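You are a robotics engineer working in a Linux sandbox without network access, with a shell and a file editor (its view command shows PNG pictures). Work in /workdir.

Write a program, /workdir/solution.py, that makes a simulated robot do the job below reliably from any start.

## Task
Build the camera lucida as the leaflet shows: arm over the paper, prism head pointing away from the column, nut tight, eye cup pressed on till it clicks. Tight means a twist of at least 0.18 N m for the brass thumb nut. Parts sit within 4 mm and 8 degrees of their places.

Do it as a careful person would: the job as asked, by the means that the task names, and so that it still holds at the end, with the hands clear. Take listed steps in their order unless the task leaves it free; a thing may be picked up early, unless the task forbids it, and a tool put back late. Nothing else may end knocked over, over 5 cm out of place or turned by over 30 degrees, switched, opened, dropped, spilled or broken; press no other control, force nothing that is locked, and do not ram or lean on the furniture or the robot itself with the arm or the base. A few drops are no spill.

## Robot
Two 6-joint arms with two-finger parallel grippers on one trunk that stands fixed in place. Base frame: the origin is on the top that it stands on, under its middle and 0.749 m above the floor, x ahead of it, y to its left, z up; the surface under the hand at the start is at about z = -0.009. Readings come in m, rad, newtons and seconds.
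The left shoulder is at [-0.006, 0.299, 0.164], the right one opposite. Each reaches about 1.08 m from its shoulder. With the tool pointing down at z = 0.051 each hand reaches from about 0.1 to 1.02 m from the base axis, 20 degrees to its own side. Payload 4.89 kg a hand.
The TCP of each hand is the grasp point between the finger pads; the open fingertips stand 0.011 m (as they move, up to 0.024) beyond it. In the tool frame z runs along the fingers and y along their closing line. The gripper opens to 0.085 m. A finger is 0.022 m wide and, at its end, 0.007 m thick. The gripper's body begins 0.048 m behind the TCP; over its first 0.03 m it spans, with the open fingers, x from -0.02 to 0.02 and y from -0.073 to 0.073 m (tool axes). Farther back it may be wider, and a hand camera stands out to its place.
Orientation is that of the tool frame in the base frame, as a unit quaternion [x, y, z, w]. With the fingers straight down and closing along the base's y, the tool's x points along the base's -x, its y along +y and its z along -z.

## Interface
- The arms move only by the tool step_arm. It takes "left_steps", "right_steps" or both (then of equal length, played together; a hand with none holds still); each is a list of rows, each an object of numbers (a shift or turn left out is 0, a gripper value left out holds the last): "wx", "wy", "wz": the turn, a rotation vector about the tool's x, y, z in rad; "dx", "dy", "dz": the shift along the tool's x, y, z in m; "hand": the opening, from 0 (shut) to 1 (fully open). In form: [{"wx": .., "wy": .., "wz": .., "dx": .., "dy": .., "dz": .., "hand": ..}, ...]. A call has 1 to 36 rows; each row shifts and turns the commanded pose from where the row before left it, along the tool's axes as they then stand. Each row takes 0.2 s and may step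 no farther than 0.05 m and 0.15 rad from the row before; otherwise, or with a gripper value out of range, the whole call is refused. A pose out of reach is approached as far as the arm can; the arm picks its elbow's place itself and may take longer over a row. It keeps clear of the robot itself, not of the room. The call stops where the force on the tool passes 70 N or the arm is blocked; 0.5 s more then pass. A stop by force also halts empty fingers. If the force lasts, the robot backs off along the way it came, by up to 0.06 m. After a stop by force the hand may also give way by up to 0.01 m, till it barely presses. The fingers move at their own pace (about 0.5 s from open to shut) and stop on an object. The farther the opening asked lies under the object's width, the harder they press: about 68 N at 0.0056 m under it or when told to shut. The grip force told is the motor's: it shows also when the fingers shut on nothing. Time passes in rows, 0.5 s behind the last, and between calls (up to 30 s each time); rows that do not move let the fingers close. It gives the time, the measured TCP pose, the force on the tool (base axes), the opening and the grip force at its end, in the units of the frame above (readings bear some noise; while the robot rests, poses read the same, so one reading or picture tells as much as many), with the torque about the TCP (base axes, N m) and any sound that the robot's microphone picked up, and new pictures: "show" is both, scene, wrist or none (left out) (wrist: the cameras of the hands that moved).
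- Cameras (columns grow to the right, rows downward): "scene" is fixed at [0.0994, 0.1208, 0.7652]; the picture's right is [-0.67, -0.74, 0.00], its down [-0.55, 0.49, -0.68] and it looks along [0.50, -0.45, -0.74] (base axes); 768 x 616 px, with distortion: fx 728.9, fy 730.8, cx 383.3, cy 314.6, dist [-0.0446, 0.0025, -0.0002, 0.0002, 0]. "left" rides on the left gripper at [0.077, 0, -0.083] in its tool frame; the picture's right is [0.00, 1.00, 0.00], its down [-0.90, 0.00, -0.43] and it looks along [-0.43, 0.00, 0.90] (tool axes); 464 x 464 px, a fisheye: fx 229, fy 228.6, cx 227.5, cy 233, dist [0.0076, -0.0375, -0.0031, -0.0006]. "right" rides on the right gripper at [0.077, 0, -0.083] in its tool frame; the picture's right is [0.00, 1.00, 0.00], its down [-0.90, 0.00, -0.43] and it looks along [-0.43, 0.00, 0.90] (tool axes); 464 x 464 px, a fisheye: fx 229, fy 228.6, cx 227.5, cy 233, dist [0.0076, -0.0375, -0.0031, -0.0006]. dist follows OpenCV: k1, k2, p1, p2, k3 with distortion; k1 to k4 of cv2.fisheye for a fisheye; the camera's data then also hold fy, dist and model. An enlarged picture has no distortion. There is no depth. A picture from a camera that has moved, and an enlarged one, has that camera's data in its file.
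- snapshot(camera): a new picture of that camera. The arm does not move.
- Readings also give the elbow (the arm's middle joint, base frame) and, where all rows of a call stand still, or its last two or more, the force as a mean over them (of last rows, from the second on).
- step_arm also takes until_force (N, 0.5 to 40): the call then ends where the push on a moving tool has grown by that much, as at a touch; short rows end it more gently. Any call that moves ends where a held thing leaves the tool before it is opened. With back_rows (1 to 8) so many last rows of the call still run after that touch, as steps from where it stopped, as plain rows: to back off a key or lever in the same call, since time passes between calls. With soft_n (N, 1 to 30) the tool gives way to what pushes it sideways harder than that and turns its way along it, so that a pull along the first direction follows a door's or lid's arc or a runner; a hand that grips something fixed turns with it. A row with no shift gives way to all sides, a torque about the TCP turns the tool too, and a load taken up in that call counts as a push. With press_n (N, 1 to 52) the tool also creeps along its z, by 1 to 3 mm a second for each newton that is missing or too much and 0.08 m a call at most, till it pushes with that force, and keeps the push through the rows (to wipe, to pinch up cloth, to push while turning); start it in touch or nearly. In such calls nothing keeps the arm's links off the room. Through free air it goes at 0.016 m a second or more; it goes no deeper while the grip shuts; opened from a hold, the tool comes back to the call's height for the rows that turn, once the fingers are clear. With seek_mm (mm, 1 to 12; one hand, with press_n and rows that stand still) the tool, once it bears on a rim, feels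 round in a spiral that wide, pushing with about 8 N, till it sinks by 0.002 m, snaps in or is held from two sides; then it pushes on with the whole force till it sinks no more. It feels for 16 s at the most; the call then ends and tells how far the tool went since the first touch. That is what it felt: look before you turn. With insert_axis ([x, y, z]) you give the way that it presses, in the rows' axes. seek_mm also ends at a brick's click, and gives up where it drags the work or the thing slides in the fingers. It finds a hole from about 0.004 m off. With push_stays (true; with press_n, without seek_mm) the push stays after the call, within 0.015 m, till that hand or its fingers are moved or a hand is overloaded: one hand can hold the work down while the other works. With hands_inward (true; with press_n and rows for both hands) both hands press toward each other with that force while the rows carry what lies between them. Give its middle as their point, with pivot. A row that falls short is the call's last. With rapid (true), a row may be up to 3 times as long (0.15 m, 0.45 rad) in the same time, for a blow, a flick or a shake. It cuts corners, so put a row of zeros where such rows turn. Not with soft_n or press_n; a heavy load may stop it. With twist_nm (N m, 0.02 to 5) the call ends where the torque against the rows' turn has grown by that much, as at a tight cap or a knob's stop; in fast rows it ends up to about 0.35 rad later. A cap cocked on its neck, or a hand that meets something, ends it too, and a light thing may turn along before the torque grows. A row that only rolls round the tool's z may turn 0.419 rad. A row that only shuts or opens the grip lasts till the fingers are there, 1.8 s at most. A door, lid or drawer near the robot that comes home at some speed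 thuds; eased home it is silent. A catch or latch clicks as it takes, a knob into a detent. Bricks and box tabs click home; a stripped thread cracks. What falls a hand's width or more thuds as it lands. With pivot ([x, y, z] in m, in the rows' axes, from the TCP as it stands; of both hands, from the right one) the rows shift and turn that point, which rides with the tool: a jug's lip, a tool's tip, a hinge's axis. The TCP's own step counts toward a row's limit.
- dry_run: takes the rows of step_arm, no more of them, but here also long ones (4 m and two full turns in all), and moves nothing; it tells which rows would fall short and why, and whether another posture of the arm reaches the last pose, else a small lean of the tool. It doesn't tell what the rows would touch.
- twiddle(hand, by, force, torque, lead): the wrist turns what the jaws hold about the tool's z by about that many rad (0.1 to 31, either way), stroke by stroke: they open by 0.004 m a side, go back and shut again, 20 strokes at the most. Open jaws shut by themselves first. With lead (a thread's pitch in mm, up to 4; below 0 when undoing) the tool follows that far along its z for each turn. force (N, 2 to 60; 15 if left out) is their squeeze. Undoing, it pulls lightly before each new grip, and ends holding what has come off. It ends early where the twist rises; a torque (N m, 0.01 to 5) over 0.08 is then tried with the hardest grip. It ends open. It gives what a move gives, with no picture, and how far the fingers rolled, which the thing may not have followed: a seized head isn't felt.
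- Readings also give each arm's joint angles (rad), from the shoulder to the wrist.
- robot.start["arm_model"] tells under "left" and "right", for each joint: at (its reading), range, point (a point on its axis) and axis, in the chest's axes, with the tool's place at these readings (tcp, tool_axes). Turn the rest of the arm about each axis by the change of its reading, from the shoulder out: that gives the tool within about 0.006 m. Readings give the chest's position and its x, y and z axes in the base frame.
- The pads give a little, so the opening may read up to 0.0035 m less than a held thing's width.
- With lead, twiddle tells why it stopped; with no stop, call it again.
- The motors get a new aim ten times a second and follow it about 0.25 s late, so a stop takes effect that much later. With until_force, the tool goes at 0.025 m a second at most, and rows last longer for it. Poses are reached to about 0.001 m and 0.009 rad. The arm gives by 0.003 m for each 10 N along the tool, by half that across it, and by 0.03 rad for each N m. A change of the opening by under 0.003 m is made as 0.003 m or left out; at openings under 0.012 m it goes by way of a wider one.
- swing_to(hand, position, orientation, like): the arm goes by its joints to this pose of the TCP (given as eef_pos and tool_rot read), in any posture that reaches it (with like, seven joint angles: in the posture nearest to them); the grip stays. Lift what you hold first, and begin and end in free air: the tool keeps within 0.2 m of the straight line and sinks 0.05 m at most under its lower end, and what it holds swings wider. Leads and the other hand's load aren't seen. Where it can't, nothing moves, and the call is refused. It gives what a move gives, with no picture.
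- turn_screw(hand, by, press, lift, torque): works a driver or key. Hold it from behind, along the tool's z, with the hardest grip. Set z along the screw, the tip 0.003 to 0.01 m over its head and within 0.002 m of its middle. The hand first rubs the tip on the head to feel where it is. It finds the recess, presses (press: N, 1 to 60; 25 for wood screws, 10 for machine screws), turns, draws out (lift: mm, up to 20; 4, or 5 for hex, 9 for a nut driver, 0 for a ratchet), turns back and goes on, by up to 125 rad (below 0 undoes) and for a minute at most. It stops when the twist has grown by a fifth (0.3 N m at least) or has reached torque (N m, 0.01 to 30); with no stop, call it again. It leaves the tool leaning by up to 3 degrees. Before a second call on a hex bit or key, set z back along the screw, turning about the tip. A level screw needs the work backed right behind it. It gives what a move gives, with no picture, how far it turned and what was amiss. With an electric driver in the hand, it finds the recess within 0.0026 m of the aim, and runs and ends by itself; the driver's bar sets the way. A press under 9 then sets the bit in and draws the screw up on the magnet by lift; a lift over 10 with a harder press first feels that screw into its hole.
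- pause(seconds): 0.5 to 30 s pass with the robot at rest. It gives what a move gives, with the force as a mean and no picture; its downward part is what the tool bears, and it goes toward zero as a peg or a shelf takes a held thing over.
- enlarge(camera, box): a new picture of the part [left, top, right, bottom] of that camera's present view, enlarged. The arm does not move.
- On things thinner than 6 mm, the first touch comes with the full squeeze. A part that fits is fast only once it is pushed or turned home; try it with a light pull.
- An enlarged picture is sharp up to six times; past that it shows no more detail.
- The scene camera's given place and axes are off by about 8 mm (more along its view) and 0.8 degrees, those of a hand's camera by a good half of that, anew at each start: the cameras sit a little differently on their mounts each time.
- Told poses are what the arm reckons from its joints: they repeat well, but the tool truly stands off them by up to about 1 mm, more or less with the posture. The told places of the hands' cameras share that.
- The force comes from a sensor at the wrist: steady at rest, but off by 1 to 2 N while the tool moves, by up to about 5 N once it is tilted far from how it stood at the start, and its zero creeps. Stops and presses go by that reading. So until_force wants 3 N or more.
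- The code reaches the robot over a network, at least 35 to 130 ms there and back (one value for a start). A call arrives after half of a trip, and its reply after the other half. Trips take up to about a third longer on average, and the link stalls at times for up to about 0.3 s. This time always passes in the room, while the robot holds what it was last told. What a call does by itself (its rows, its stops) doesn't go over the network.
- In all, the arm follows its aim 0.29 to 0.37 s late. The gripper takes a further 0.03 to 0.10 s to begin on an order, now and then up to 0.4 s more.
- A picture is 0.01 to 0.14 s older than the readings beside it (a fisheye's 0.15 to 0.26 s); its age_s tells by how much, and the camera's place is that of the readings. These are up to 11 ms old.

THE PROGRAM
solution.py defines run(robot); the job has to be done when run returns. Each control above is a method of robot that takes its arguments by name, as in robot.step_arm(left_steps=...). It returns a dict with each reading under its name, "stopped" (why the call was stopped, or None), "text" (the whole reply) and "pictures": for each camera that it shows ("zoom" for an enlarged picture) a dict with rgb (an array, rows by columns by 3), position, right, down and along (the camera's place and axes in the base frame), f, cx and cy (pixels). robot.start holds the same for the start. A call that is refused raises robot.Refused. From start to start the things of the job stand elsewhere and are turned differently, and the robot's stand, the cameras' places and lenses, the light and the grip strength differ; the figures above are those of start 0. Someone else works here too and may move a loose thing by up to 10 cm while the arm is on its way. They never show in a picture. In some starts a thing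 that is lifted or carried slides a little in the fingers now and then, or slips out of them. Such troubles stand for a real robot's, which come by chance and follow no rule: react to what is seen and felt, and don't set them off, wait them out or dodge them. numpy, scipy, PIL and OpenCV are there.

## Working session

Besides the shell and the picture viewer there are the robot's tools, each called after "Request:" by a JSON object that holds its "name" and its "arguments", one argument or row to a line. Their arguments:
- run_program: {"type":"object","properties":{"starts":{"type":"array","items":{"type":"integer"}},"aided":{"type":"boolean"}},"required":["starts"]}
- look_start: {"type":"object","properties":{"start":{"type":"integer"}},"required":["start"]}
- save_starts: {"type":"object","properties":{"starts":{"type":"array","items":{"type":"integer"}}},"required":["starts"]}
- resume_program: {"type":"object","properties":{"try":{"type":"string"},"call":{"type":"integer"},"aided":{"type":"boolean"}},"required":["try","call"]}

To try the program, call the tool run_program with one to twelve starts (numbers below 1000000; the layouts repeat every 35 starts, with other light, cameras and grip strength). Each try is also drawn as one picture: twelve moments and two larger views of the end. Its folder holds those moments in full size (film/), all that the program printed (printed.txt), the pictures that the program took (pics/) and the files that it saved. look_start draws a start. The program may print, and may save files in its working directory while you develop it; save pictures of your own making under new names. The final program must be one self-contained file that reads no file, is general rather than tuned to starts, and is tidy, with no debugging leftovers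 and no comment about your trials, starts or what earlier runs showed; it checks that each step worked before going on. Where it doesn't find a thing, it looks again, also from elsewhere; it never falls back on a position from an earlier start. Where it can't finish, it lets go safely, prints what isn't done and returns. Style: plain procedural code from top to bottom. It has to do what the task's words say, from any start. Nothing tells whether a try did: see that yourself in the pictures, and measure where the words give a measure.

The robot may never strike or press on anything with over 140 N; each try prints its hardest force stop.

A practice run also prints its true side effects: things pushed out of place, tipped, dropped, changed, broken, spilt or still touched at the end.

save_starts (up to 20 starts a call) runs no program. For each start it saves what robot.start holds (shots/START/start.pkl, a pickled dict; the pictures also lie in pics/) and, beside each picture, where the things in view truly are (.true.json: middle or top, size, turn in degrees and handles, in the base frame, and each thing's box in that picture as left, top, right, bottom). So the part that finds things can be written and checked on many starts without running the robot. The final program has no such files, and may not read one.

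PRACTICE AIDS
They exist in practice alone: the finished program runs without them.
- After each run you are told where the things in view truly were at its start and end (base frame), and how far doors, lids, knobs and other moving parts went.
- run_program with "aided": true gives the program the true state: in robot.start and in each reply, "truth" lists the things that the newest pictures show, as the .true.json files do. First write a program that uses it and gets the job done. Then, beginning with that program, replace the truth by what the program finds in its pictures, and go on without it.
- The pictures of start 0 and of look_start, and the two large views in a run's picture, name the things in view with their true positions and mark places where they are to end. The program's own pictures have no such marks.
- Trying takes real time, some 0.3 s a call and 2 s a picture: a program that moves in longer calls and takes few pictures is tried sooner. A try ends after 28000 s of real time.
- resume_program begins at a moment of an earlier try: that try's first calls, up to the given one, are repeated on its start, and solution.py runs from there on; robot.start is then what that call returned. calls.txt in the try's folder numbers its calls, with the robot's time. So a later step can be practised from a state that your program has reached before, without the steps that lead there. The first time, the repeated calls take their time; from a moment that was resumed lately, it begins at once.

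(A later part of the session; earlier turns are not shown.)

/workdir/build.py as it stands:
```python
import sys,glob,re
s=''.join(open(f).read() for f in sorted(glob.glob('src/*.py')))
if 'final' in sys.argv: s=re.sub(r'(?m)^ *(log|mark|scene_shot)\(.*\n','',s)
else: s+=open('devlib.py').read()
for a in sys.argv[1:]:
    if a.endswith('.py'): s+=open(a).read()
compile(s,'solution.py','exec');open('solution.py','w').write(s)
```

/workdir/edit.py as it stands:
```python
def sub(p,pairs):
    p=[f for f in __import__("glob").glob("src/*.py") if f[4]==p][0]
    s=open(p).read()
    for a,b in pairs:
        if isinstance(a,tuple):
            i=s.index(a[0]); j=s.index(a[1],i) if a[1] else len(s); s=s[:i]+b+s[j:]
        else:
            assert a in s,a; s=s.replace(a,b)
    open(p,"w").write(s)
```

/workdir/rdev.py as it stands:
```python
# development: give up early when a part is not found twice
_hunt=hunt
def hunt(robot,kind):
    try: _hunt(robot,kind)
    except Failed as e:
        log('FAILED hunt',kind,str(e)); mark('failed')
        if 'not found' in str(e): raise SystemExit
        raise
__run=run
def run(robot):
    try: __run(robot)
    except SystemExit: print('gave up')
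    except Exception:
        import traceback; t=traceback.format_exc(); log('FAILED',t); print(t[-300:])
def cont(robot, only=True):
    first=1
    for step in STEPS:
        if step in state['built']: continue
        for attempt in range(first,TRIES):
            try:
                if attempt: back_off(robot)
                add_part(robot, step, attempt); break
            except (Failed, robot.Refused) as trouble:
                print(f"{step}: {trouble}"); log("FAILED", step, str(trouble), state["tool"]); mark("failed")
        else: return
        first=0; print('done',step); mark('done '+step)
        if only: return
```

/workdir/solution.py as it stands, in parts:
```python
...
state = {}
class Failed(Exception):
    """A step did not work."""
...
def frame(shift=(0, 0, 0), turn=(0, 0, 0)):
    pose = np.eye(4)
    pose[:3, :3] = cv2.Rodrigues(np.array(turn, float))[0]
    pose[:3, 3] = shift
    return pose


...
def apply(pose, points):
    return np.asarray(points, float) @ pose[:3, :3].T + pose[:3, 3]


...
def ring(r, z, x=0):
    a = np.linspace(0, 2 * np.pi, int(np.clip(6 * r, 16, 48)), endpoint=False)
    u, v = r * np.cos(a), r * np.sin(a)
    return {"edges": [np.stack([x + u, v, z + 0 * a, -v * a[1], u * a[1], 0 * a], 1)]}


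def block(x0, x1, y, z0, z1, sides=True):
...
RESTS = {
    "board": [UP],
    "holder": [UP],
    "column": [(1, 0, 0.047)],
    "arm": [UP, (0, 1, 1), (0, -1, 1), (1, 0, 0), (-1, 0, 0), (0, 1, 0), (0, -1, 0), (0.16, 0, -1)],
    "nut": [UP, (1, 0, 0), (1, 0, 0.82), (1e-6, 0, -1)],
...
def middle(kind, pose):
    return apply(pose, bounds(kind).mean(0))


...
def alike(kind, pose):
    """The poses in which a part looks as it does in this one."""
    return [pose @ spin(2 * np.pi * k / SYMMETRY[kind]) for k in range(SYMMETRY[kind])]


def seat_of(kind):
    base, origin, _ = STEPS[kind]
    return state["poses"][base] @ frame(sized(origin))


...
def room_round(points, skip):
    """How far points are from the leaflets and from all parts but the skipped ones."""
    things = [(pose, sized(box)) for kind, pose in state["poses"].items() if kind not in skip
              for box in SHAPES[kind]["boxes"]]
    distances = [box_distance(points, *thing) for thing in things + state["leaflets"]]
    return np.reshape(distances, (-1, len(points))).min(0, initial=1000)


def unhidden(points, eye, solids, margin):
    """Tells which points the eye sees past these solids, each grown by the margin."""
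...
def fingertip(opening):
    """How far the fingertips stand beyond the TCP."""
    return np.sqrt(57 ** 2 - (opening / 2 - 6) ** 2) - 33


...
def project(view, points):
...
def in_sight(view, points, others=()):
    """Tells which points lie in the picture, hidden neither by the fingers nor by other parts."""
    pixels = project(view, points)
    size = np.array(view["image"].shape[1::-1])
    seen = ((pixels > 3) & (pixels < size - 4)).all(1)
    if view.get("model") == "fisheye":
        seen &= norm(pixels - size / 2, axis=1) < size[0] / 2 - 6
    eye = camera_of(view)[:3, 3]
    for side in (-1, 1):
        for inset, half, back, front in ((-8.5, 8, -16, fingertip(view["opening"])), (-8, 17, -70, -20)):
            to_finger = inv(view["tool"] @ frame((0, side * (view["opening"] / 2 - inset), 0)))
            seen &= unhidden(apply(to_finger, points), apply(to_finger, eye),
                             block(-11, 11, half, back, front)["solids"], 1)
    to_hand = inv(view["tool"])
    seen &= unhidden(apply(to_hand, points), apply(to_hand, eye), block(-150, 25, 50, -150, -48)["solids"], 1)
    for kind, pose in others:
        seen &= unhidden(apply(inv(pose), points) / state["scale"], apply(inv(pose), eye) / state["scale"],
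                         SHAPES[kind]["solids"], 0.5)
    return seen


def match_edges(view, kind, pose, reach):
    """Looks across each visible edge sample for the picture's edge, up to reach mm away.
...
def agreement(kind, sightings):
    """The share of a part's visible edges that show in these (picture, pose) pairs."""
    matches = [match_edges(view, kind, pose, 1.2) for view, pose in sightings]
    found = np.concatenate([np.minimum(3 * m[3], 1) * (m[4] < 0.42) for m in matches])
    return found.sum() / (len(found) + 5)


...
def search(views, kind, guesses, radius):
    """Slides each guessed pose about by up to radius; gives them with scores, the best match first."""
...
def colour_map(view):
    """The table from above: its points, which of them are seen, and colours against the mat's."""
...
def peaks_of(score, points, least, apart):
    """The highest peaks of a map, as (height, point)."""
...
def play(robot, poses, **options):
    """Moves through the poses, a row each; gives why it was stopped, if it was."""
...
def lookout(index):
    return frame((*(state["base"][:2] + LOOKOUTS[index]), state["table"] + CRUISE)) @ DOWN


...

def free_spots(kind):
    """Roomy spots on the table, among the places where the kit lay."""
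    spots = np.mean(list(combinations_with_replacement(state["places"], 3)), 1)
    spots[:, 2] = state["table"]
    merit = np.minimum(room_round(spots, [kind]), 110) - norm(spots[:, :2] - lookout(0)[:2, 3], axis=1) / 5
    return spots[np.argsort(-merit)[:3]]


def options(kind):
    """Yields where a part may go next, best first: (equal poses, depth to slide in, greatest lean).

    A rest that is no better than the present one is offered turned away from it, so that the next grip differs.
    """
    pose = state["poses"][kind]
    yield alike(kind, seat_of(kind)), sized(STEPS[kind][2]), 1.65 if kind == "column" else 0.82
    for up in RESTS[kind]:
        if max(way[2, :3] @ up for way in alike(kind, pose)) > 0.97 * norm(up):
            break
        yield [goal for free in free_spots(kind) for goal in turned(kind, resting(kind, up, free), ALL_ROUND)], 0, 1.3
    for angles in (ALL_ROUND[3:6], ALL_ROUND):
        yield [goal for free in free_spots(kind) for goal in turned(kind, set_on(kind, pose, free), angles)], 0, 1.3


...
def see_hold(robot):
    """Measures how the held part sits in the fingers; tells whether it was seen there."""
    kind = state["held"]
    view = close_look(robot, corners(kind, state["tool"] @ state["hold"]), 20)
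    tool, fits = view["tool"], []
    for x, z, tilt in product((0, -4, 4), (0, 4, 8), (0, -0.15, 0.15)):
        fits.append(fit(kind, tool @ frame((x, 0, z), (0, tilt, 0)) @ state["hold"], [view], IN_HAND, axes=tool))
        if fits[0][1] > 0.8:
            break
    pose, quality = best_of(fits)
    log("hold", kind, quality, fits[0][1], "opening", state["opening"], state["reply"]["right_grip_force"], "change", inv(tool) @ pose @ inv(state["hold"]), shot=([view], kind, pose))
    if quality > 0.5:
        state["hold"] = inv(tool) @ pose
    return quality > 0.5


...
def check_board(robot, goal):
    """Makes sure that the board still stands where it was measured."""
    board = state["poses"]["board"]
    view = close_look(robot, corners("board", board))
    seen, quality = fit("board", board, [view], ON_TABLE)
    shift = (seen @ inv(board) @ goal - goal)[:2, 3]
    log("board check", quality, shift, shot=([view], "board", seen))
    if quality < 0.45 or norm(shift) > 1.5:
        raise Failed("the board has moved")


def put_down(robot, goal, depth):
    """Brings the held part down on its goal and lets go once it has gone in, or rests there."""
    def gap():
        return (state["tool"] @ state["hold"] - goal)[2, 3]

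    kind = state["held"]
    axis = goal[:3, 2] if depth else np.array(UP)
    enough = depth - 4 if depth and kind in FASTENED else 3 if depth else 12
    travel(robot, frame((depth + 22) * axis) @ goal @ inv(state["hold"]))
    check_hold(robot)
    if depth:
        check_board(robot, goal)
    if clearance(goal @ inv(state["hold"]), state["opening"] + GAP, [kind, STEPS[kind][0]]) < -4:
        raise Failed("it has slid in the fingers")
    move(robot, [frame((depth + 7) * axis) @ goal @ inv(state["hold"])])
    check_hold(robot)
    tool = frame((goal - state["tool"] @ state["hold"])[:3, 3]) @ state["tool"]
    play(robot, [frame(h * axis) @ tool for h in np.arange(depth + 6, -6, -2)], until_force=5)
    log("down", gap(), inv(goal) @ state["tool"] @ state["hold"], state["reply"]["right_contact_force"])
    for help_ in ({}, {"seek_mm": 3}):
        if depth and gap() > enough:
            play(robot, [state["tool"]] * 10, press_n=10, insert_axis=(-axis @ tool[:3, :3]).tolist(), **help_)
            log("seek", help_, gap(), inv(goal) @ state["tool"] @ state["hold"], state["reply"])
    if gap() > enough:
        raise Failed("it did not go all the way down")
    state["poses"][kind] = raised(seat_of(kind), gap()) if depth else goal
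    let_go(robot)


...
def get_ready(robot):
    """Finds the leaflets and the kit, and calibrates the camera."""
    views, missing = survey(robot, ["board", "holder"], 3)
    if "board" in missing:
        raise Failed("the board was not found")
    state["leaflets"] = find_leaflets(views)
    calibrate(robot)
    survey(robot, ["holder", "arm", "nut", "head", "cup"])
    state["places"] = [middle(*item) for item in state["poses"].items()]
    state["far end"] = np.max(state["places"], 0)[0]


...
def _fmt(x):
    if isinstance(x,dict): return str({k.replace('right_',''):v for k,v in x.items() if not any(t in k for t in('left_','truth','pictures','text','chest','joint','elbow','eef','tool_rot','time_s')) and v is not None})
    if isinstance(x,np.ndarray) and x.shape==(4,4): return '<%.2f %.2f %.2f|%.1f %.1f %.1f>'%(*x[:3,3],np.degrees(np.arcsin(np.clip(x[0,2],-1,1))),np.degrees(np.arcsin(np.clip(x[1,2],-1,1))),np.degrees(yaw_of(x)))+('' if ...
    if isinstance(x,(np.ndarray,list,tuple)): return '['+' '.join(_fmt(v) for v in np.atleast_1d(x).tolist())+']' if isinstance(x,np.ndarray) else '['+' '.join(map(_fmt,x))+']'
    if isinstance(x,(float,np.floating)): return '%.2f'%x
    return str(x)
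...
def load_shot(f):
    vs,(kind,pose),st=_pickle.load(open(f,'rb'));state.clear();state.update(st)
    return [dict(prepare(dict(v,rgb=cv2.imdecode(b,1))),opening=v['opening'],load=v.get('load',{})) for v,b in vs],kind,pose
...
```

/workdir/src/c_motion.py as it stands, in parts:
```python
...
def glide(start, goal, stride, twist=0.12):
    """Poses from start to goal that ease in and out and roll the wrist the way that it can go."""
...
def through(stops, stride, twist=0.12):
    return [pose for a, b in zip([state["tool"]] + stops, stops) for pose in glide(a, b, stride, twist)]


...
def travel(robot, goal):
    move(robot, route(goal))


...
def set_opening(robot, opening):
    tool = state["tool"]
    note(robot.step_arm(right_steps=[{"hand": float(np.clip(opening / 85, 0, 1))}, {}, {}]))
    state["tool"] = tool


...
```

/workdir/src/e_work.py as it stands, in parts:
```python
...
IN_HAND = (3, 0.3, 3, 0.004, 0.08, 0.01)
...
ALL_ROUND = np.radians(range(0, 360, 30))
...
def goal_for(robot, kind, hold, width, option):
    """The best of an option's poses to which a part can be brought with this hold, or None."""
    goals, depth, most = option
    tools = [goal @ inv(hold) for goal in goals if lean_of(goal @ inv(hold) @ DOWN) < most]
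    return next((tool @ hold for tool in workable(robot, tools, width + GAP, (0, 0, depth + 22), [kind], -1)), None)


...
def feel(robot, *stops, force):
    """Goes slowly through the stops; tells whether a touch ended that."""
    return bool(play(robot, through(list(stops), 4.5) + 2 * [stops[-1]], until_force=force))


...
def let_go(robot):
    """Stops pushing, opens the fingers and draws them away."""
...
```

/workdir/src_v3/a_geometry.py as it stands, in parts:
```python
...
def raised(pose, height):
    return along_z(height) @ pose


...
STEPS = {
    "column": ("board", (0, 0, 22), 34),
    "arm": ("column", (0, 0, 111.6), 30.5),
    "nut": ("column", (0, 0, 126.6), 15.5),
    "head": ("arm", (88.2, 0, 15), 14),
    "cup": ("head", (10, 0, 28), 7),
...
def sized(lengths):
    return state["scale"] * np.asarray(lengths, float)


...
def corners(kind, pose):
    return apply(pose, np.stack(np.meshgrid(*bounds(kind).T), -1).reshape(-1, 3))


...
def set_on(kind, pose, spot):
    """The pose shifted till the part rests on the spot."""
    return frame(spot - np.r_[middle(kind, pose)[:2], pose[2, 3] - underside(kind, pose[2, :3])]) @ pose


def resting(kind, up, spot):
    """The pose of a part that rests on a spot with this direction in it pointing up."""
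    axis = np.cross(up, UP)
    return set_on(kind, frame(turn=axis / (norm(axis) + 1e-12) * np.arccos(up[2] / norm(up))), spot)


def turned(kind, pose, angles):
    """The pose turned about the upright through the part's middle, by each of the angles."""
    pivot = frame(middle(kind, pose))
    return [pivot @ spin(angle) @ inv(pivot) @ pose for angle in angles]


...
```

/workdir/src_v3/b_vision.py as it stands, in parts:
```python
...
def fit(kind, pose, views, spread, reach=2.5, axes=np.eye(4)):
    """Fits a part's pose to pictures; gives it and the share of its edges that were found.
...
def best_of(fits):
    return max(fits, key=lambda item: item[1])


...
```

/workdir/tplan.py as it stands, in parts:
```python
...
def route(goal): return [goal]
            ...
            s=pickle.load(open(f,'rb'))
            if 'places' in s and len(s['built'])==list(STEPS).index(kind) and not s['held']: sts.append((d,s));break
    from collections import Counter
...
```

View /tmp/m.jpg

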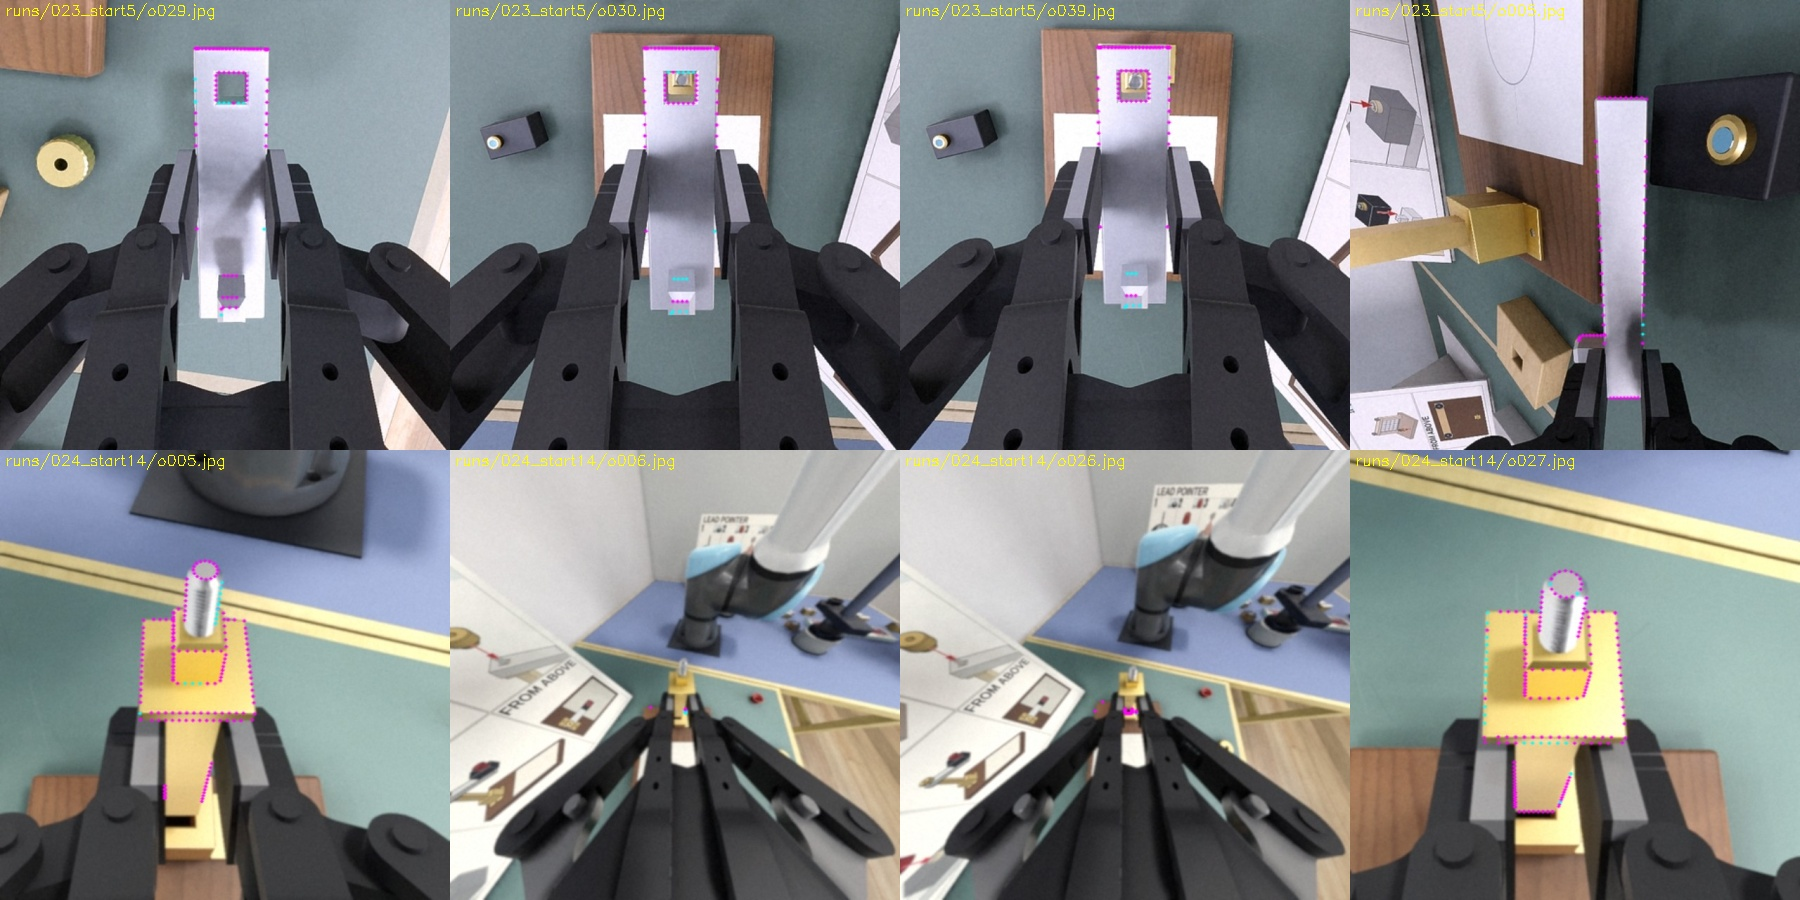

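```bash
cd /workdir && for d in 019_start9 019_start7 022_start0; do grep -B9 -A3 -E " seek \{\}" runs/$d/log.txt | grep -E "plan|hold|down|seek" | cut -c1-150; done
```

```text
c108 t208 plan arm depth 28.03 width 23.90 tool <647.53 -354.23 18.63|-0.4 -0.2 167.5>v roll 0.10 
c114 t224 hold arm 0.89 0.89 opening 23.90 change <0.01 -0.01 -0.09|0.0 -0.0 0.1>  #28
c116 t227 hold arm 0.85 0.85 opening 23.90 change <-0.09 -0.12 0.19|-0.1 0.0 0.1>  #29
c120 t239 hold arm 0.90 0.90 opening 23.90 change <-0.17 -0.00 0.29|-0.4 0.0 0.1>  #30
c123 t241 hold arm 0.90 0.90 opening 23.90 change <-0.02 -0.01 0.03|0.1 0.0 0.0>  #32
c124 t245 down 12.74 <0.85 -0.11 12.74|-0.2 0.2 0.3> [-0.10 -0.10 0.60] 
c125 t248 seek {} 12.35 <0.91 -0.41 12.35|0.4 0.3 0.2> {'contact_force': [-0.6, 0.6, 9.2], 'mean force': [-0.43, 0.59, 8.64], 'wrist_torque': [0.17, 0
c126 t254 seek {'seek_mm': 3} -2.29 <0.34 -0.98 -2.29|-3.4 0.2 -0.2> {'stopped': 'stopped in row 10 (right hand): it sank and bears again, or is held 
c283 t672 plan head depth 13.83 width 29.64 tool <315.81 -165.70 26.55|0.2 0.1 -152.2>v roll -0.08 
c289 t687 hold head 0.89 0.89 opening 29.50 change <-1.40 0.67 1.49|1.2 -0.1 -0.1>  #71
c291 t690 hold head 0.92 0.92 opening 29.50 change <0.21 0.03 -0.32|0.3 -0.1 -0.2>  #72
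c295 t702 hold head 0.80 0.80 opening 29.50 change <-0.15 -0.01 -0.09|0.7 0.0 0.0>  #73
c298 t704 hold head 0.83 0.83 opening 29.50 change <0.05 0.04 -0.09|-0.1 -0.0 -0.0>  #75
c299 t707 down 12.08 <-0.15 -0.06 12.08|-0.5 -0.0 0.0> [0.20 -0.70 0.30] 
c300 t709 seek {} 0.66 <0.38 0.01 0.66|-0.1 -0.1 0.0> {'contact_force': [-5.7, -2.0, 10.1], 'mean force': [-3.71, -1.2, 6.21], 'wrist_torque': [0.2, 0
c293 t718 plan head depth 12.91 width 27.67 tool <291.02 -211.24 21.05|-0.6 0.1 -25.0>v roll -2.42 
c300 t743 hold head 0.92 0.92 opening 28.10 66.20 change <-0.14 -0.13 0.50|0.3 0.1 -0.0>  #60
c302 t745 hold head 0.86 0.86 opening 28.10 66.10 change <-0.07 0.04 0.03|0.1 0.0 -0.1>  #61
c306 t756 hold head 0.81 0.31 opening 27.60 66.00 change <0.91 0.13 5.39|-2.5 -0.1 -0.1>  #62
c309 t760 hold head 0.83 0.83 opening 27.60 65.90 change <-0.03 0.01 0.05|-0.0 -0.0 -0.1>  #64
c310 t762 down 10.31 <-0.41 -0.14 10.31|-0.1 0.3 0.0> [0.10 -0.90 0.40] 
c311 t765 seek {} -0.41 <-0.44 -0.35 -0.41|0.3 0.4 0.1> {'contact_force': [-5.1, 0.3, 10.1], 'mean force': [-3.24, -0.27, 5.95], 'wrist_torque': [0.19
```

```bash
cd /workdir && python3 - <<'EOF'
from edit import sub
sub('b',[
(("    for side in (-1, 1):\n        for inset","    for kind, pose in others:"),'''    half = view["opening"] / 2
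    hand = [(0, block(-150, 23, 50, -150, -48))]
    for side in (-1, 1):
        hand += [(side * (half + 8.5), block(-11, 11, 8, -20, fingertip(2 * half))),
                 (side * (0.8 * half + 15), block(-11, 11, 15, -70, -20))]
    for aside, piece in hand:
        to_piece = inv(view["tool"] @ frame((0, aside, 0)))
        seen &= unhidden(apply(to_piece, points), apply(to_piece, eye), piece["solids"], 1)
'''),
])
sub('e',[
(("def free_spots","def options"),'''def free_spots(kind):
    """Roomy spots on the bare mat, near the middle of the arm's reach."""
    points, seen, redder, bluer, lighter = colour_map(state["before"][0])
    bare = cv2.medianBlur(np.uint8(seen & (abs(redder) < 0.09) & (abs(bluer) < 0.12) & (lighter > -0.7)), 5)
    room = np.minimum(2 * cv2.distanceTransform(bare, cv2.DIST_L2, 5),
                      room_round(points.reshape(-1, 3), [kind]).reshape(bare.shape))
    merit = np.minimum(room, 100) - norm(points[..., :2] - lookout(0)[:2, 3], axis=2) / 8
    return [np.r_[point[:2], state["table"]] for _, point in peaks_of(merit + 100, points, merit.max() + 75, 35)[:3]]


'''),
('''    pose = state["poses"][kind]
    yield alike(kind, seat_of(kind))''','''    pose = state["poses"][kind]
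    yield alike(kind, seat_of(kind))'''),
('''    for up in RESTS[kind]:
        if max(way''','''    spots = free_spots(kind)
    for up in RESTS[kind]:
        if max(way'''),
("for free in free_spots(kind) for goal","for free in spots for goal"),
('''    state["places"] = [middle(*item) for item in state["poses"].items()]
    state["far end"] = np.max(state["places"], 0)[0]
''','''    state["far end"] = max(middle(*item)[0] for item in state["poses"].items())
'''),
("if fits[0][1] > 0.8:","if fits[0][1] > 0.87:"),
('''    """Makes sure that the board still stands where it was measured."""''','''    """Makes sure that the board still stands where it was measured, unless the hand hides it."""'''),
('''    if quality < 0.45 or norm(shift) > 1.5:
''','''    if len(match_edges(view, "board", board, 1)[0]) > 50 and (quality < 0.45 or norm(shift) > 1.5):
'''),
('log("board check", quality, shift,','log("board check", quality, shift, len(match_edges(view, "board", board, 1)[0]),'),
("else 3 if depth else 12","else 5 if depth else 12"),
(("    play(robot, [frame(h * axis) @ tool for h in","    if gap() > enough:\n        raise"),'''    if not play(robot, [frame(h * axis) @ tool for h in np.arange(depth + 6, -10, -2)], until_force=5):
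        raise Failed("nothing was felt under it")
    log("down", gap(), inv(goal) @ state["tool"] @ state["hold"], state["reply"]["right_contact_force"])
    seek = {}
    for _ in range(4):
        before = gap()
        if depth and before > enough:
            play(robot, [state["tool"]] * 10, press_n=8, insert_axis=(-axis @ tool[:3, :3]).tolist(), **seek)
            log("seek", seek, gap(), inv(goal) @ state["tool"] @ state["hold"], state["reply"])
            seek = {"seek_mm": 3} if gap() > before - 1.5 else {}
'''),
])
EOF
python3 build.py rdev.py
cat > thold.py <<'EOF'
import sys,glob,re
exec(open('solution.py').read())
def log(*a,**k): pass
for d in sys.argv[1:]:
    prev=None
    for l in open(d+'/log.txt'):
        if ' plan ' in l: prev=None
        m=re.search(r' hold (\w+) ([\d.]+).*#(\d+)',l)
        if not m: continue
        vs,kind,pose=load_shot('%s/o%03d.pkl'%(d,int(m[3])))
        close_look=lambda *a: vs[0]
        if prev is not None: state['hold']=prev
        h0=state['hold']
        see_hold(None);prev=state['hold']
        new=vs[0]['tool']@state['hold'];dd=inv(pose)@new
        q=agreement(kind,[(vs[0],new)])
        if norm(dd[:3,3])>.5 or q<.75: print(d[5:],m[3],kind,m[2],'%.2f -> %.2f'%(agreement(kind,[(vs[0],pose)]),q),_fmt(dd),'step',_fmt(inv(h0)@prev))
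EOF
python3 thold.py runs/023* runs/024* runs/022_start{0,1,12} > /tmp/1.txt & python3 thold.py runs/022_start{13,6,8,5} runs/019_start9 > /tmp/2.txt; wait; cat /tmp/1.txt /tmp/2.txt
cat > tfree.py <<'EOF'
import sys,glob,pickle
exec(open('solution.py').read())
ims=[]
for d in sorted(glob.glob('runs/022*')):
    for f in sorted(glob.glob(d+'/state_*.pkl'),key=lambda f:int(f.split('_')[-1][:-4])):
        s=pickle.load(open(f,'rb'))
        if s['before']: break
    state.clear();state.update(s);v=s['before'][0];im=np.ascontiguousarray(v['rgb'][...,::-1])
    for p in free_spots('arm'):
        cv2.polylines(im,[np.int32(project(v,ring(55,0)['edges'][0][:,:3]+p))],1,(0,0,255))
    ims.append(im[:330])
cv2.imwrite('/tmp/m.jpg',np.vstack([np.hstack(ims[:4]),np.hstack(ims[4:8])]))
EOF
python3 tfree.py
```

```text
Traceback (most recent call last):
  File "/workdir/thold.py", line 14, in <module>
    see_hold(None);prev=state['hold']
    ~~~~~~~~^^^^^^
  File "<string>", line 1061, in see_hold
KeyError: 'reply'
Traceback (most recent call last):
  File "/workdir/thold.py", line 14, in <module>
    see_hold(None);prev=state['hold']
    ~~~~~~~~^^^^^^
  File "<string>", line 1061, in see_hold
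KeyError: 'reply'
```

```bash
cd /workdir && sed -i "s/        close_look=lambda/        state['reply']={'right_grip_force':0};close_look=lambda/" thold.py; python3 thold.py runs/023* runs/024* runs/022_start{0,1,12} > /tmp/1.txt & python3 thold.py runs/022_start{13,6,8,5} runs/019_start9 > /tmp/2.txt; wait; cat /tmp/1.txt /tmp/2.txt
```

```text
023_start5 14 arm 0.93 0.81 -> 0.92 <0.21 -0.92 0.01|-0.0 0.0 -0.5> step <-0.49 -0.36 -0.13|-0.0 0.0 0.2>
023_start5 15 arm 0.90 0.79 -> 0.92 <0.11 -0.56 0.01|-0.0 -0.0 -0.3> step <0.18 0.49 0.09|0.1 0.0 -0.5>
023_start5 16 arm 0.81 0.72 -> 0.83 <-0.19 -2.16 -0.01|-0.1 0.0 -2.9> step <1.84 -3.65 0.09|0.1 -0.0 1.7>
023_start5 17 arm 0.90 0.79 -> 0.89 <0.29 -1.07 -0.00|-0.0 -0.0 -0.3> step <-1.81 3.61 -0.18|-0.2 -0.0 -1.6>
023_start5 29 arm 0.86 0.63 -> 0.90 <-0.18 -0.08 1.25|1.6 -0.0 0.5> step <0.08 0.04 0.22|0.3 0.0 -0.0>
023_start5 30 arm 0.82 0.69 -> 0.88 <-1.16 0.03 0.37|4.7 0.0 0.3> step <-1.19 0.01 0.94|3.0 0.0 0.0>
023_start5 32 arm 0.81 0.71 -> 0.88 <-1.14 -0.02 0.13|4.6 0.1 0.3> step <-0.09 0.00 0.15|0.1 0.0 0.0>
023_start5 33 arm 0.82 0.71 -> 0.86 <-1.24 0.01 0.53|4.8 0.1 0.3> step <-0.01 0.01 0.02|0.0 0.0 0.0>
023_start5 37 arm 0.81 0.72 -> 0.88 <-1.11 -0.04 0.08|4.5 0.1 0.2> step <0.07 -0.05 -0.20|-0.1 0.0 0.0>
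023_start5 39 arm 0.89 0.76 -> 0.87 <-1.38 -0.02 1.20|5.5 0.1 0.1> step <-0.28 -0.02 0.73|0.5 0.0 -0.0>
024_start14 5 column 0.90 0.87 -> 0.89 <-0.93 0.25 -0.31|0.5 -0.1 -0.1> step <0.43 -0.23 -3.60|0.1 0.2 0.1>
024_start14 10 column 0.89 0.87 -> 0.89 <-1.14 0.14 -0.39|0.7 -0.1 -0.1> step <1.11 0.04 -1.18|-0.4 -0.0 -0.0>
024_start14 22 column 0.91 0.91 -> 0.88 <-0.82 -0.05 -0.35|0.5 0.0 -0.0> step <-0.35 -0.01 -0.35|0.2 -0.0 0.0>
022_start0 24 column 0.92 0.93 -> 0.89 <0.22 -0.01 -0.66|0.3 0.0 -0.0> step <0.17 0.03 -0.45|0.1 -0.0 0.1>
022_start0 34 arm 0.84 0.76 -> 0.90 <0.03 -0.68 0.06|-0.0 -0.0 0.5> step <0.45 -0.88 0.09|-0.2 -0.0 0.2>
022_start1 26 column 0.81 0.86 -> 0.86 <-0.04 -0.59 -1.75|0.0 -0.6 -0.0> step <0.01 -0.42 -1.53|0.0 -0.5 0.0>
022_start12 24 column 0.90 0.91 -> 0.91 <-0.01 -0.27 -0.78|-0.0 -0.3 0.1> step <0.08 0.01 -0.02|-0.0 -0.0 0.1>
022_start12 29 arm 0.79 0.75 -> 0.85 <-0.01 -0.55 -0.02|0.0 -0.0 0.4> step <0.34 -0.89 0.42|-0.2 -0.0 0.0>
022_start12 55 head 0.64 0.63 -> 0.65 <-0.24 -0.03 0.01|0.3 0.0 0.0> step <0.11 -0.44 -0.35|-2.4 -0.4 0.2>
022_start12 57 head 0.71 0.70 -> 0.70 <0.01 0.00 0.00|-0.0 -0.0 -0.0> step <-0.16 0.09 -0.08|0.1 -0.1 0.0>
022_start12 59 head 0.68 0.68 -> 0.68 <0.02 0.00 -0.01|-0.0 -0.0 -0.0> step <-0.06 0.04 -0.02|-0.0 -0.0 -0.0>
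019_start9 23 column 0.91 0.92 -> 0.92 <0.00 0.19 0.49|0.0 0.2 0.0> step <0.05 0.07 -0.09|-0.0 -0.1 0.0>
019_start9 28 arm 0.89 0.65 -> 0.89 <0.54 0.07 0.33|0.0 0.0 -0.1> step <0.55 0.15 0.43|0.0 0.0 -0.2>
019_start9 29 arm 0.85 0.66 -> 0.90 <0.52 -0.16 0.42|0.1 0.0 0.1> step <-0.14 -0.06 -0.07|0.1 0.0 0.1>
019_start9 30 arm 0.90 0.63 -> 0.91 <0.73 -0.15 0.53|-0.1 0.0 0.1> step <-0.13 0.04 0.04|0.2 0.0 -0.1>
019_start9 32 arm 0.90 0.62 -> 0.92 <0.72 -0.15 0.54|-0.1 0.0 0.1> step <-0.01 -0.00 -0.05|-0.0 0.0 -0.0>
```

View /tmp/m.jpg

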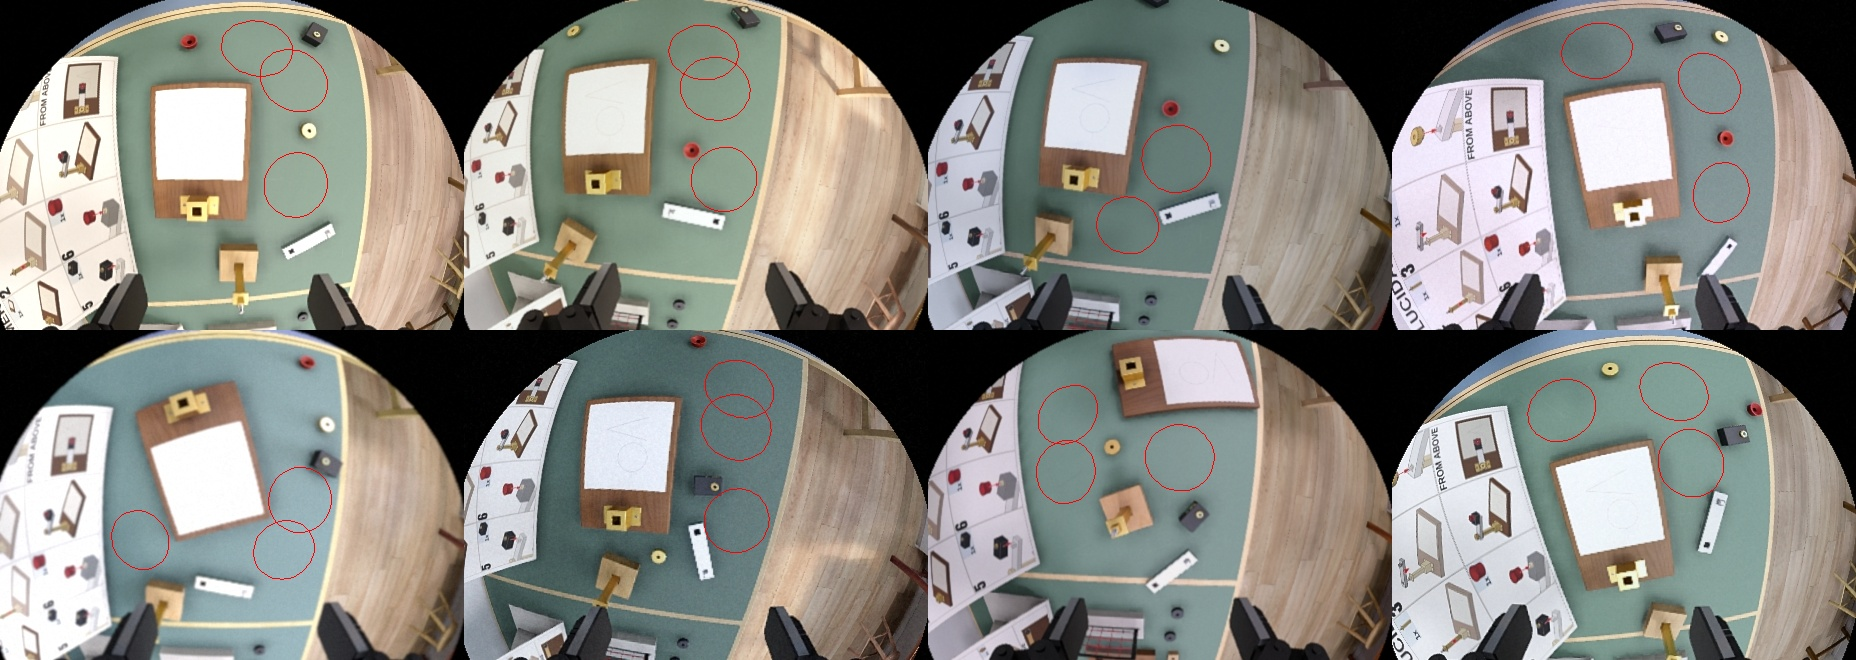

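```bash
cd /workdir && python3 - <<'EOF'
from edit import sub
sub('e',[
(("def options(","def goal_for"),'''def laid_out(kind, pose, spots, angles=ALL_ROUND):
    """The pose set on each of the spots and turned by each of the angles, where the part has room."""
    goals = [goal for free in spots for goal in turned(kind, set_on(kind, pose, free), angles)]
    return [goal for goal in goals if room_round(corners(kind, goal), [kind]).min() > 10]


def options(kind):
    """Yields where a part may go next, best first: (equal poses, depth to slide in, greatest lean).

    Last comes its present rest, at a free spot and turned, so that the next grip differs.
    """
    yield alike(kind, seat_of(kind)), sized(STEPS[kind][2]), 1.65 if kind == "column" else 0.82
    pose, spots = state["poses"][kind], free_spots(kind)
    handier = takewhile(lambda up: max(way[2, :3] @ up for way in alike(kind, pose)) < 0.97 * norm(up), RESTS[kind])
    rests = [laid_out(kind, resting(kind, up, spots[0]), spots) for up in handier]
    for goals in rests + [laid_out(kind, pose, spots, ALL_ROUND[3:6]), laid_out(kind, pose, spots)]:
        if goals:
            yield goals, 0, 1.3


'''),
(("    kind = state[\"held\"]\n    for free in free_spots(kind):","def carry"),'''    kind = state["held"]
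    goals = laid_out(kind, state["tool"] @ state["hold"], free_spots(kind))
    goal = goal_for(robot, kind, state["hold"], state["opening"], (goals, 0, np.pi))
    if goal is None:
        raise Failed("there is nowhere to put it")
    travel(robot, raised(goal, 30) @ inv(state["hold"]))
    feel(robot, raised(state["tool"], -40), force=5)
    state["poses"][kind] = goal
    let_go(robot)


'''),
("    pose, quality = best_of(fits)\n    log(\"hold\"","    pose, quality = fit(kind, best_of(fits)[0], [view], IN_HAND, 1.2, tool)\n    log(\"hold\""),
])
sub('a',[("chain, combinations_with_replacement, islice, product","chain, islice, product, takewhile")])
EOF
sed -i 's/laid_out(kind, state\["tool"\] @ state\["hold"\], free_spots(kind))/laid_out(kind, DOWN @ state["hold"], free_spots(kind))/' src/e_work.py
cat > rdrop.py <<'EOF'
_carry=carry;_dropped=set()
def carry(robot,kind):
    if kind not in _dropped:
        _dropped.add(kind)
        rng=np.random.default_rng(int(abs(state['tool'][0,3])*10))
        goal=goal_for(robot,kind,state['hold'],state['opening'],next(options(kind)))
        top=raised(goal,STEPS[kind][2]+22)@inv(state['hold'])
        ps=through(route(top),25)
        ps=ps[:max(1,int(len(ps)*rng.uniform(.1,.7)))]
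        ps+=glide(ps[-1],raised(ps[-1],25)@frame(turn=rng.uniform(-.4,.4,3)*(1,1,0)),20)
        play(robot,ps);log('DROP',kind,state['tool'])
        set_opening(robot,70)
    return _carry(robot,kind)
EOF
sed -i "s/'places' in s and/s['before'] and/" tplan.py
python3 build.py rdev.py; python3 tplan.py; python3 build.py rdrop.py rdev.py
```

```text
['w13/10 p38,6 L36>46 [0.  0.7 0.7] 1s', 'w24/10 p31,25 L0>0 SEAT 0s']
['w13/10 p-17,85 L27>60 SEAT 0s']
```

Request:
{"name": "run_program", "arguments": {
  "starts": [15,16,17,18,19,20],
  "aided": true
}}

```text
start 15: the program ran to its end; ended at 1180 s after 533 calls; force stops 1, the hardest at 80 N; side effects: gf holder was pushed out of place; picture: runs/025_start15/film.png
truly, at the start (base frame, m): lucida board middle [0.473, -0.432, 0.019], turned 179.0 degrees; brass column middle [0.64, -0.515, 0.065], turned -163.0 degrees; prism arm middle [0.734, -0.272, 0.007], turned 122.0 degrees; prism head middle [0.407, -0.31, 0.01], turned -32.0 degrees; brass thumb nut middle [0.439, -0.228, 0.001], turned -9.0 degrees; eye cup middle [0.538, -0.244, 0.001], turned 42.0 degrees; leaflet middle [0.503, -0.695, 0.12], turned -173.0 degrees; column holder middle [0.64, -0.515, 0.006], turned -163.0 degrees
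truly, at the end (base frame, m): lucida board middle [0.473, -0.432, 0.019], turned 179.0 degrees; brass column middle [0.554, -0.434, 0.08], turned -1.0 degrees; prism arm middle [0.516, -0.433, 0.13], turned 179.0 degrees; prism head middle [0.407, -0.31, 0.01], turned -32.0 degrees; brass thumb nut middle [0.846, -0.353, 0.005], turned 175.0 degrees; eye cup middle [0.538, -0.244, 0.001], turned 42.0 degrees; column holder middle [0.64, -0.515, 0.006], turned -163.0 degrees; grid pane middle [0.836, -0.471, 0.047], turned -63.0 degrees; leaflet middle [0.503, -0.695, 0.12], turned -173.0 degrees; pane holder middle [0.837, -0.468, 0.005], turned -153.0 degrees; black thumb nut middle [0.855, -0.287, 0.001], turned 178.0 degrees
column: it slipped out of the fingers
arm: it slipped out of the fingers
nut: it slipped out of the fingers
nut: the arm was stopped (stopped in row 3 (right hand): the force on the tool passed its limit at 80 N (the readings are from after the stop); the commanded pose is now the measured one)
nut: the fingers met something on their way to it
nut: the fingers met something on their way to it
nut: the fingers met something on their way to it
nut: the fingers met something on their way to it
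nut: the fingers met something on their way to it
nut: the arm did not arrive
nut: the arm did not arrive
nut: the arm did not arrive
Not done: nut, head, cup

start 16: the program ran to its end; ended at 1458 s after 614 calls; force stops 0; side effects: cl arm was dropped, not set down; cl nut was dropped, not set down; picture: runs/025_start16/film.png
truly, at the start (base frame, m): lucida board middle [0.416, -0.545, 0.017], turned 169.0 degrees; brass column middle [0.631, -0.545, 0.063], turned 155.0 degrees; prism arm middle [0.487, -0.392, 0.004], turned 17.0 degrees; prism head middle [0.265, -0.47, 0.007], turned 113.0 degrees; brass thumb nut middle [0.356, -0.282, -0.002], turned -137.0 degrees; eye cup middle [0.413, -0.322, -0.002], turned 150.0 degrees; leaflet middle [0.355, -0.778, 0.128], turned 165.0 degrees
truly, at the end (base frame, m): lucida board middle [0.416, -0.542, 0.017], turned 169.0 degrees; brass column middle [0.497, -0.558, 0.078], turned -103.0 degrees; prism arm middle [0.46, -0.55, 0.13], turned 167.0 degrees; prism head middle [0.265, -0.47, 0.007], turned 113.0 degrees; brass thumb nut middle [0.496, -0.558, 0.138], turned 109.0 degrees; eye cup middle [0.413, -0.322, -0.002], turned 150.0 degrees; leaflet middle [0.355, -0.778, 0.128], turned 165.0 degrees; column holder middle [0.631, -0.545, 0.003], turned 155.0 degrees
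column: it slipped out of the fingers
column: it slipped out of the fingers
column: it slipped out of the fingers
arm: it slipped out of the fingers
nut: it slipped out of the fingers
nut: it is not in the fingers as it should be
nut: it slipped out of the fingers
The nut took 0.27 N m.
head: the arm did not arrive
head: the arm did not arrive
head: the arm did not arrive
head: the arm did not arrive
head: the arm did not arrive
head: the arm did not arrive
head: the arm did not arrive
head: the arm did not arrive
head: the arm did not arrive
head: the arm did not arrive
the arm did not arrive
Not done: head, cup

start 17: the program ran to its end; ended at 2799 s after 1079 calls; force stops 0; side effects: cl cup on the floor; cl column was dropped, not set down; cl arm was dropped, not set down; picture: runs/025_start17/film.png
truly, at the start (base frame, m): lucida board middle [0.482, -0.398, 0.025], turned 0.0 degrees; brass column middle [0.774, -0.361, 0.071], turned -168.0 degrees; prism arm middle [0.661, -0.217, 0.013], turned 70.0 degrees; prism head middle [0.392, -0.239, 0.016], turned 36.0 degrees; brass thumb nut middle [0.476, -0.237, 0.007], turned -144.0 degrees; eye cup middle [0.599, -0.216, 0.007], turned -99.0 degrees; leaflet middle [0.6, -0.633, 0.141], turned -169.0 degrees; column holder middle [0.774, -0.361, 0.012], turned -168.0 degrees; black thumb nut middle [0.883, -0.244, 0.007], turned -177.0 degrees
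truly, at the end (base frame, m): 
column: it slipped out of the fingers
column: it slipped out of the fingers
arm: it slipped out of the fingers
arm: it slipped out of the fingers
arm: it slipped out of the fingers
nut: it slipped out of the fingers
The nut took 0.29 N m.
head: it slipped out of the fingers
cup: it slipped out of the fingers
gave up

start 18: the program ran to its end; ended at 1584 s after 659 calls; force stops 0; side effects: none; picture: runs/025_start18/film.png
truly, at the start (base frame, m): lucida board middle [0.551, -0.324, 0.022], turned -162.0 degrees; brass column middle [0.758, -0.242, 0.069], turned 176.0 degrees; prism arm middle [0.726, -0.152, 0.009], turned 39.0 degrees; prism head middle [0.374, -0.287, 0.012], turned -162.0 degrees; brass thumb nut middle [0.322, -0.327, 0.002], turned -42.0 degrees; eye cup middle [0.371, -0.208, 0.003], turned -93.0 degrees; leaflet middle [0.566, -0.58, 0.134], turned -178.0 degrees; column holder middle [0.758, -0.242, 0.008], turned 176.0 degrees; black thumb nut middle [0.877, -0.135, 0.002], turned -171.0 degrees; black thumb nut middle [0.942, -0.135, 0.002], turned -171.0 degrees
truly, at the end (base frame, m): 
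column: it slipped out of the fingers
column: the board has moved
column: the board has moved
column: the board has moved
arm: it slipped out of the fingers
arm: it slipped out of the fingers
nut: it slipped out of the fingers
nut: the fingers met something on their way to it
nut: the fingers met something on their way to it
nut: the fingers met something on their way to it
nut: the fingers met something on their way to it
nut: the fingers met something on their way to it
nut: the fingers met something on their way to it
nut: the fingers met something on their way to it
nut: the fingers met something on their way to it
nut: the fingers met something on their way to it
Not done: nut, head, cup

start 19: the program ran to its end; ended at 266 s after 170 calls; force stops 0; side effects: cl arm is still touched; picture: runs/025_start19/film.png
truly, at the start (base frame, m): lucida board middle [0.454, -0.378, 0.023], turned 159.0 degrees; brass column middle [0.657, -0.442, 0.072], turned 174.0 degrees; prism arm middle [0.718, -0.366, 0.01], turned -11.0 degrees; prism head middle [0.263, -0.411, 0.013], turned -116.0 degrees; brass thumb nut middle [0.533, -0.197, 0.003], turned -137.0 degrees; eye cup middle [0.265, -0.23, 0.004], turned 8.0 degrees; leaflet middle [0.478, -0.679, 0.121], turned 175.0 degrees; column holder middle [0.657, -0.442, 0.009], turned 174.0 degrees
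truly, at the end (base frame, m): lucida board middle [0.454, -0.378, 0.023], turned 159.0 degrees; brass column middle [0.535, -0.41, 0.087], turned 159.0 degrees; prism arm middle [0.718, -0.367, 0.054], turned -11.0 degrees; prism head middle [0.263, -0.411, 0.013], turned -116.0 degrees; brass thumb nut middle [0.533, -0.197, 0.003], turned -137.0 degrees; eye cup middle [0.265, -0.23, 0.004], turned 8.0 degrees; column holder middle [0.657, -0.442, 0.009], turned 174.0 degrees; black thumb nut middle [0.797, -0.29, 0.003], turned 176.0 degrees; grid pane middle [0.823, -0.432, 0.049], turned -94.0 degrees; pane holder middle [0.822, -0.432, 0.006], turned 176.0 degrees; black thumb nut middle [0.861, -0.305, 0.003], turned 176.0 degrees; grid frame base middle [0.998, -0.425, 0.005], turned 176.0 degrees; top rail middle [1.007, -0.301, 0.003], turned 178.0 degrees; leaflet middle [0.478, -0.679, 0.121], turned 175.0 degrees; leaflet middle [0.979, -0.678, 0.121], turned 176.0 degrees
column: it slipped out of the fingers
tate['hold'])
        ~~~~~~^^^^^^^^^^^^^^^^^^^^^^^^
  File "solution.py", line 39, in raised
    return along_z(height) @ pose
           ~~~~~~~~~~~~~~~~^~~~~~
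ValueError: matmul: Input operand 1 does not have enough dimensions (has 0, gufunc core with signature (n?,k),(k,m?)->(n?,m?) requires 1)

start 20: the program ran to its end; ended at 1698 s after 586 calls; force stops 0; side effects: none; picture: runs/025_start20/film.png
truly, at the start (base frame, m): lucida board middle [0.473, -0.278, 0.021], turned 30.0 degrees; brass column middle [0.785, -0.321, 0.067], turned -164.0 degrees; prism arm middle [0.691, -0.204, 0.008], turned -55.0 degrees; prism head middle [0.579, -0.092, 0.011], turned -69.0 degrees; brass thumb nut middle [0.329, -0.418, 0.002], turned 84.0 degrees; eye cup middle [0.525, -0.103, 0.003], turned 37.0 degrees; leaflet middle [0.615, -0.568, 0.128], turned 178.0 degrees
truly, at the end (base frame, m): lucida board middle [0.473, -0.278, 0.021], turned 30.0 degrees; brass column middle [0.402, -0.318, 0.082], turned 120.0 degrees; prism arm middle [0.435, -0.299, 0.132], turned 30.0 degrees; prism head middle [0.579, -0.092, 0.011], turned -69.0 degrees; brass thumb nut middle [0.329, -0.418, 0.002], turned 84.0 degrees; eye cup middle [0.525, -0.103, 0.003], turned 37.0 degrees; leaflet middle [0.615, -0.569, 0.128], turned 178.0 degrees; column holder middle [0.785, -0.321, 0.008], turned -164.0 degrees
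column: it slipped out of the fingers
column: it slipped out of the fingers
column: it did not go all the way down
column: it did not go all the way down
arm: it has been moved
arm: it slipped out of the fingers
gave up
```

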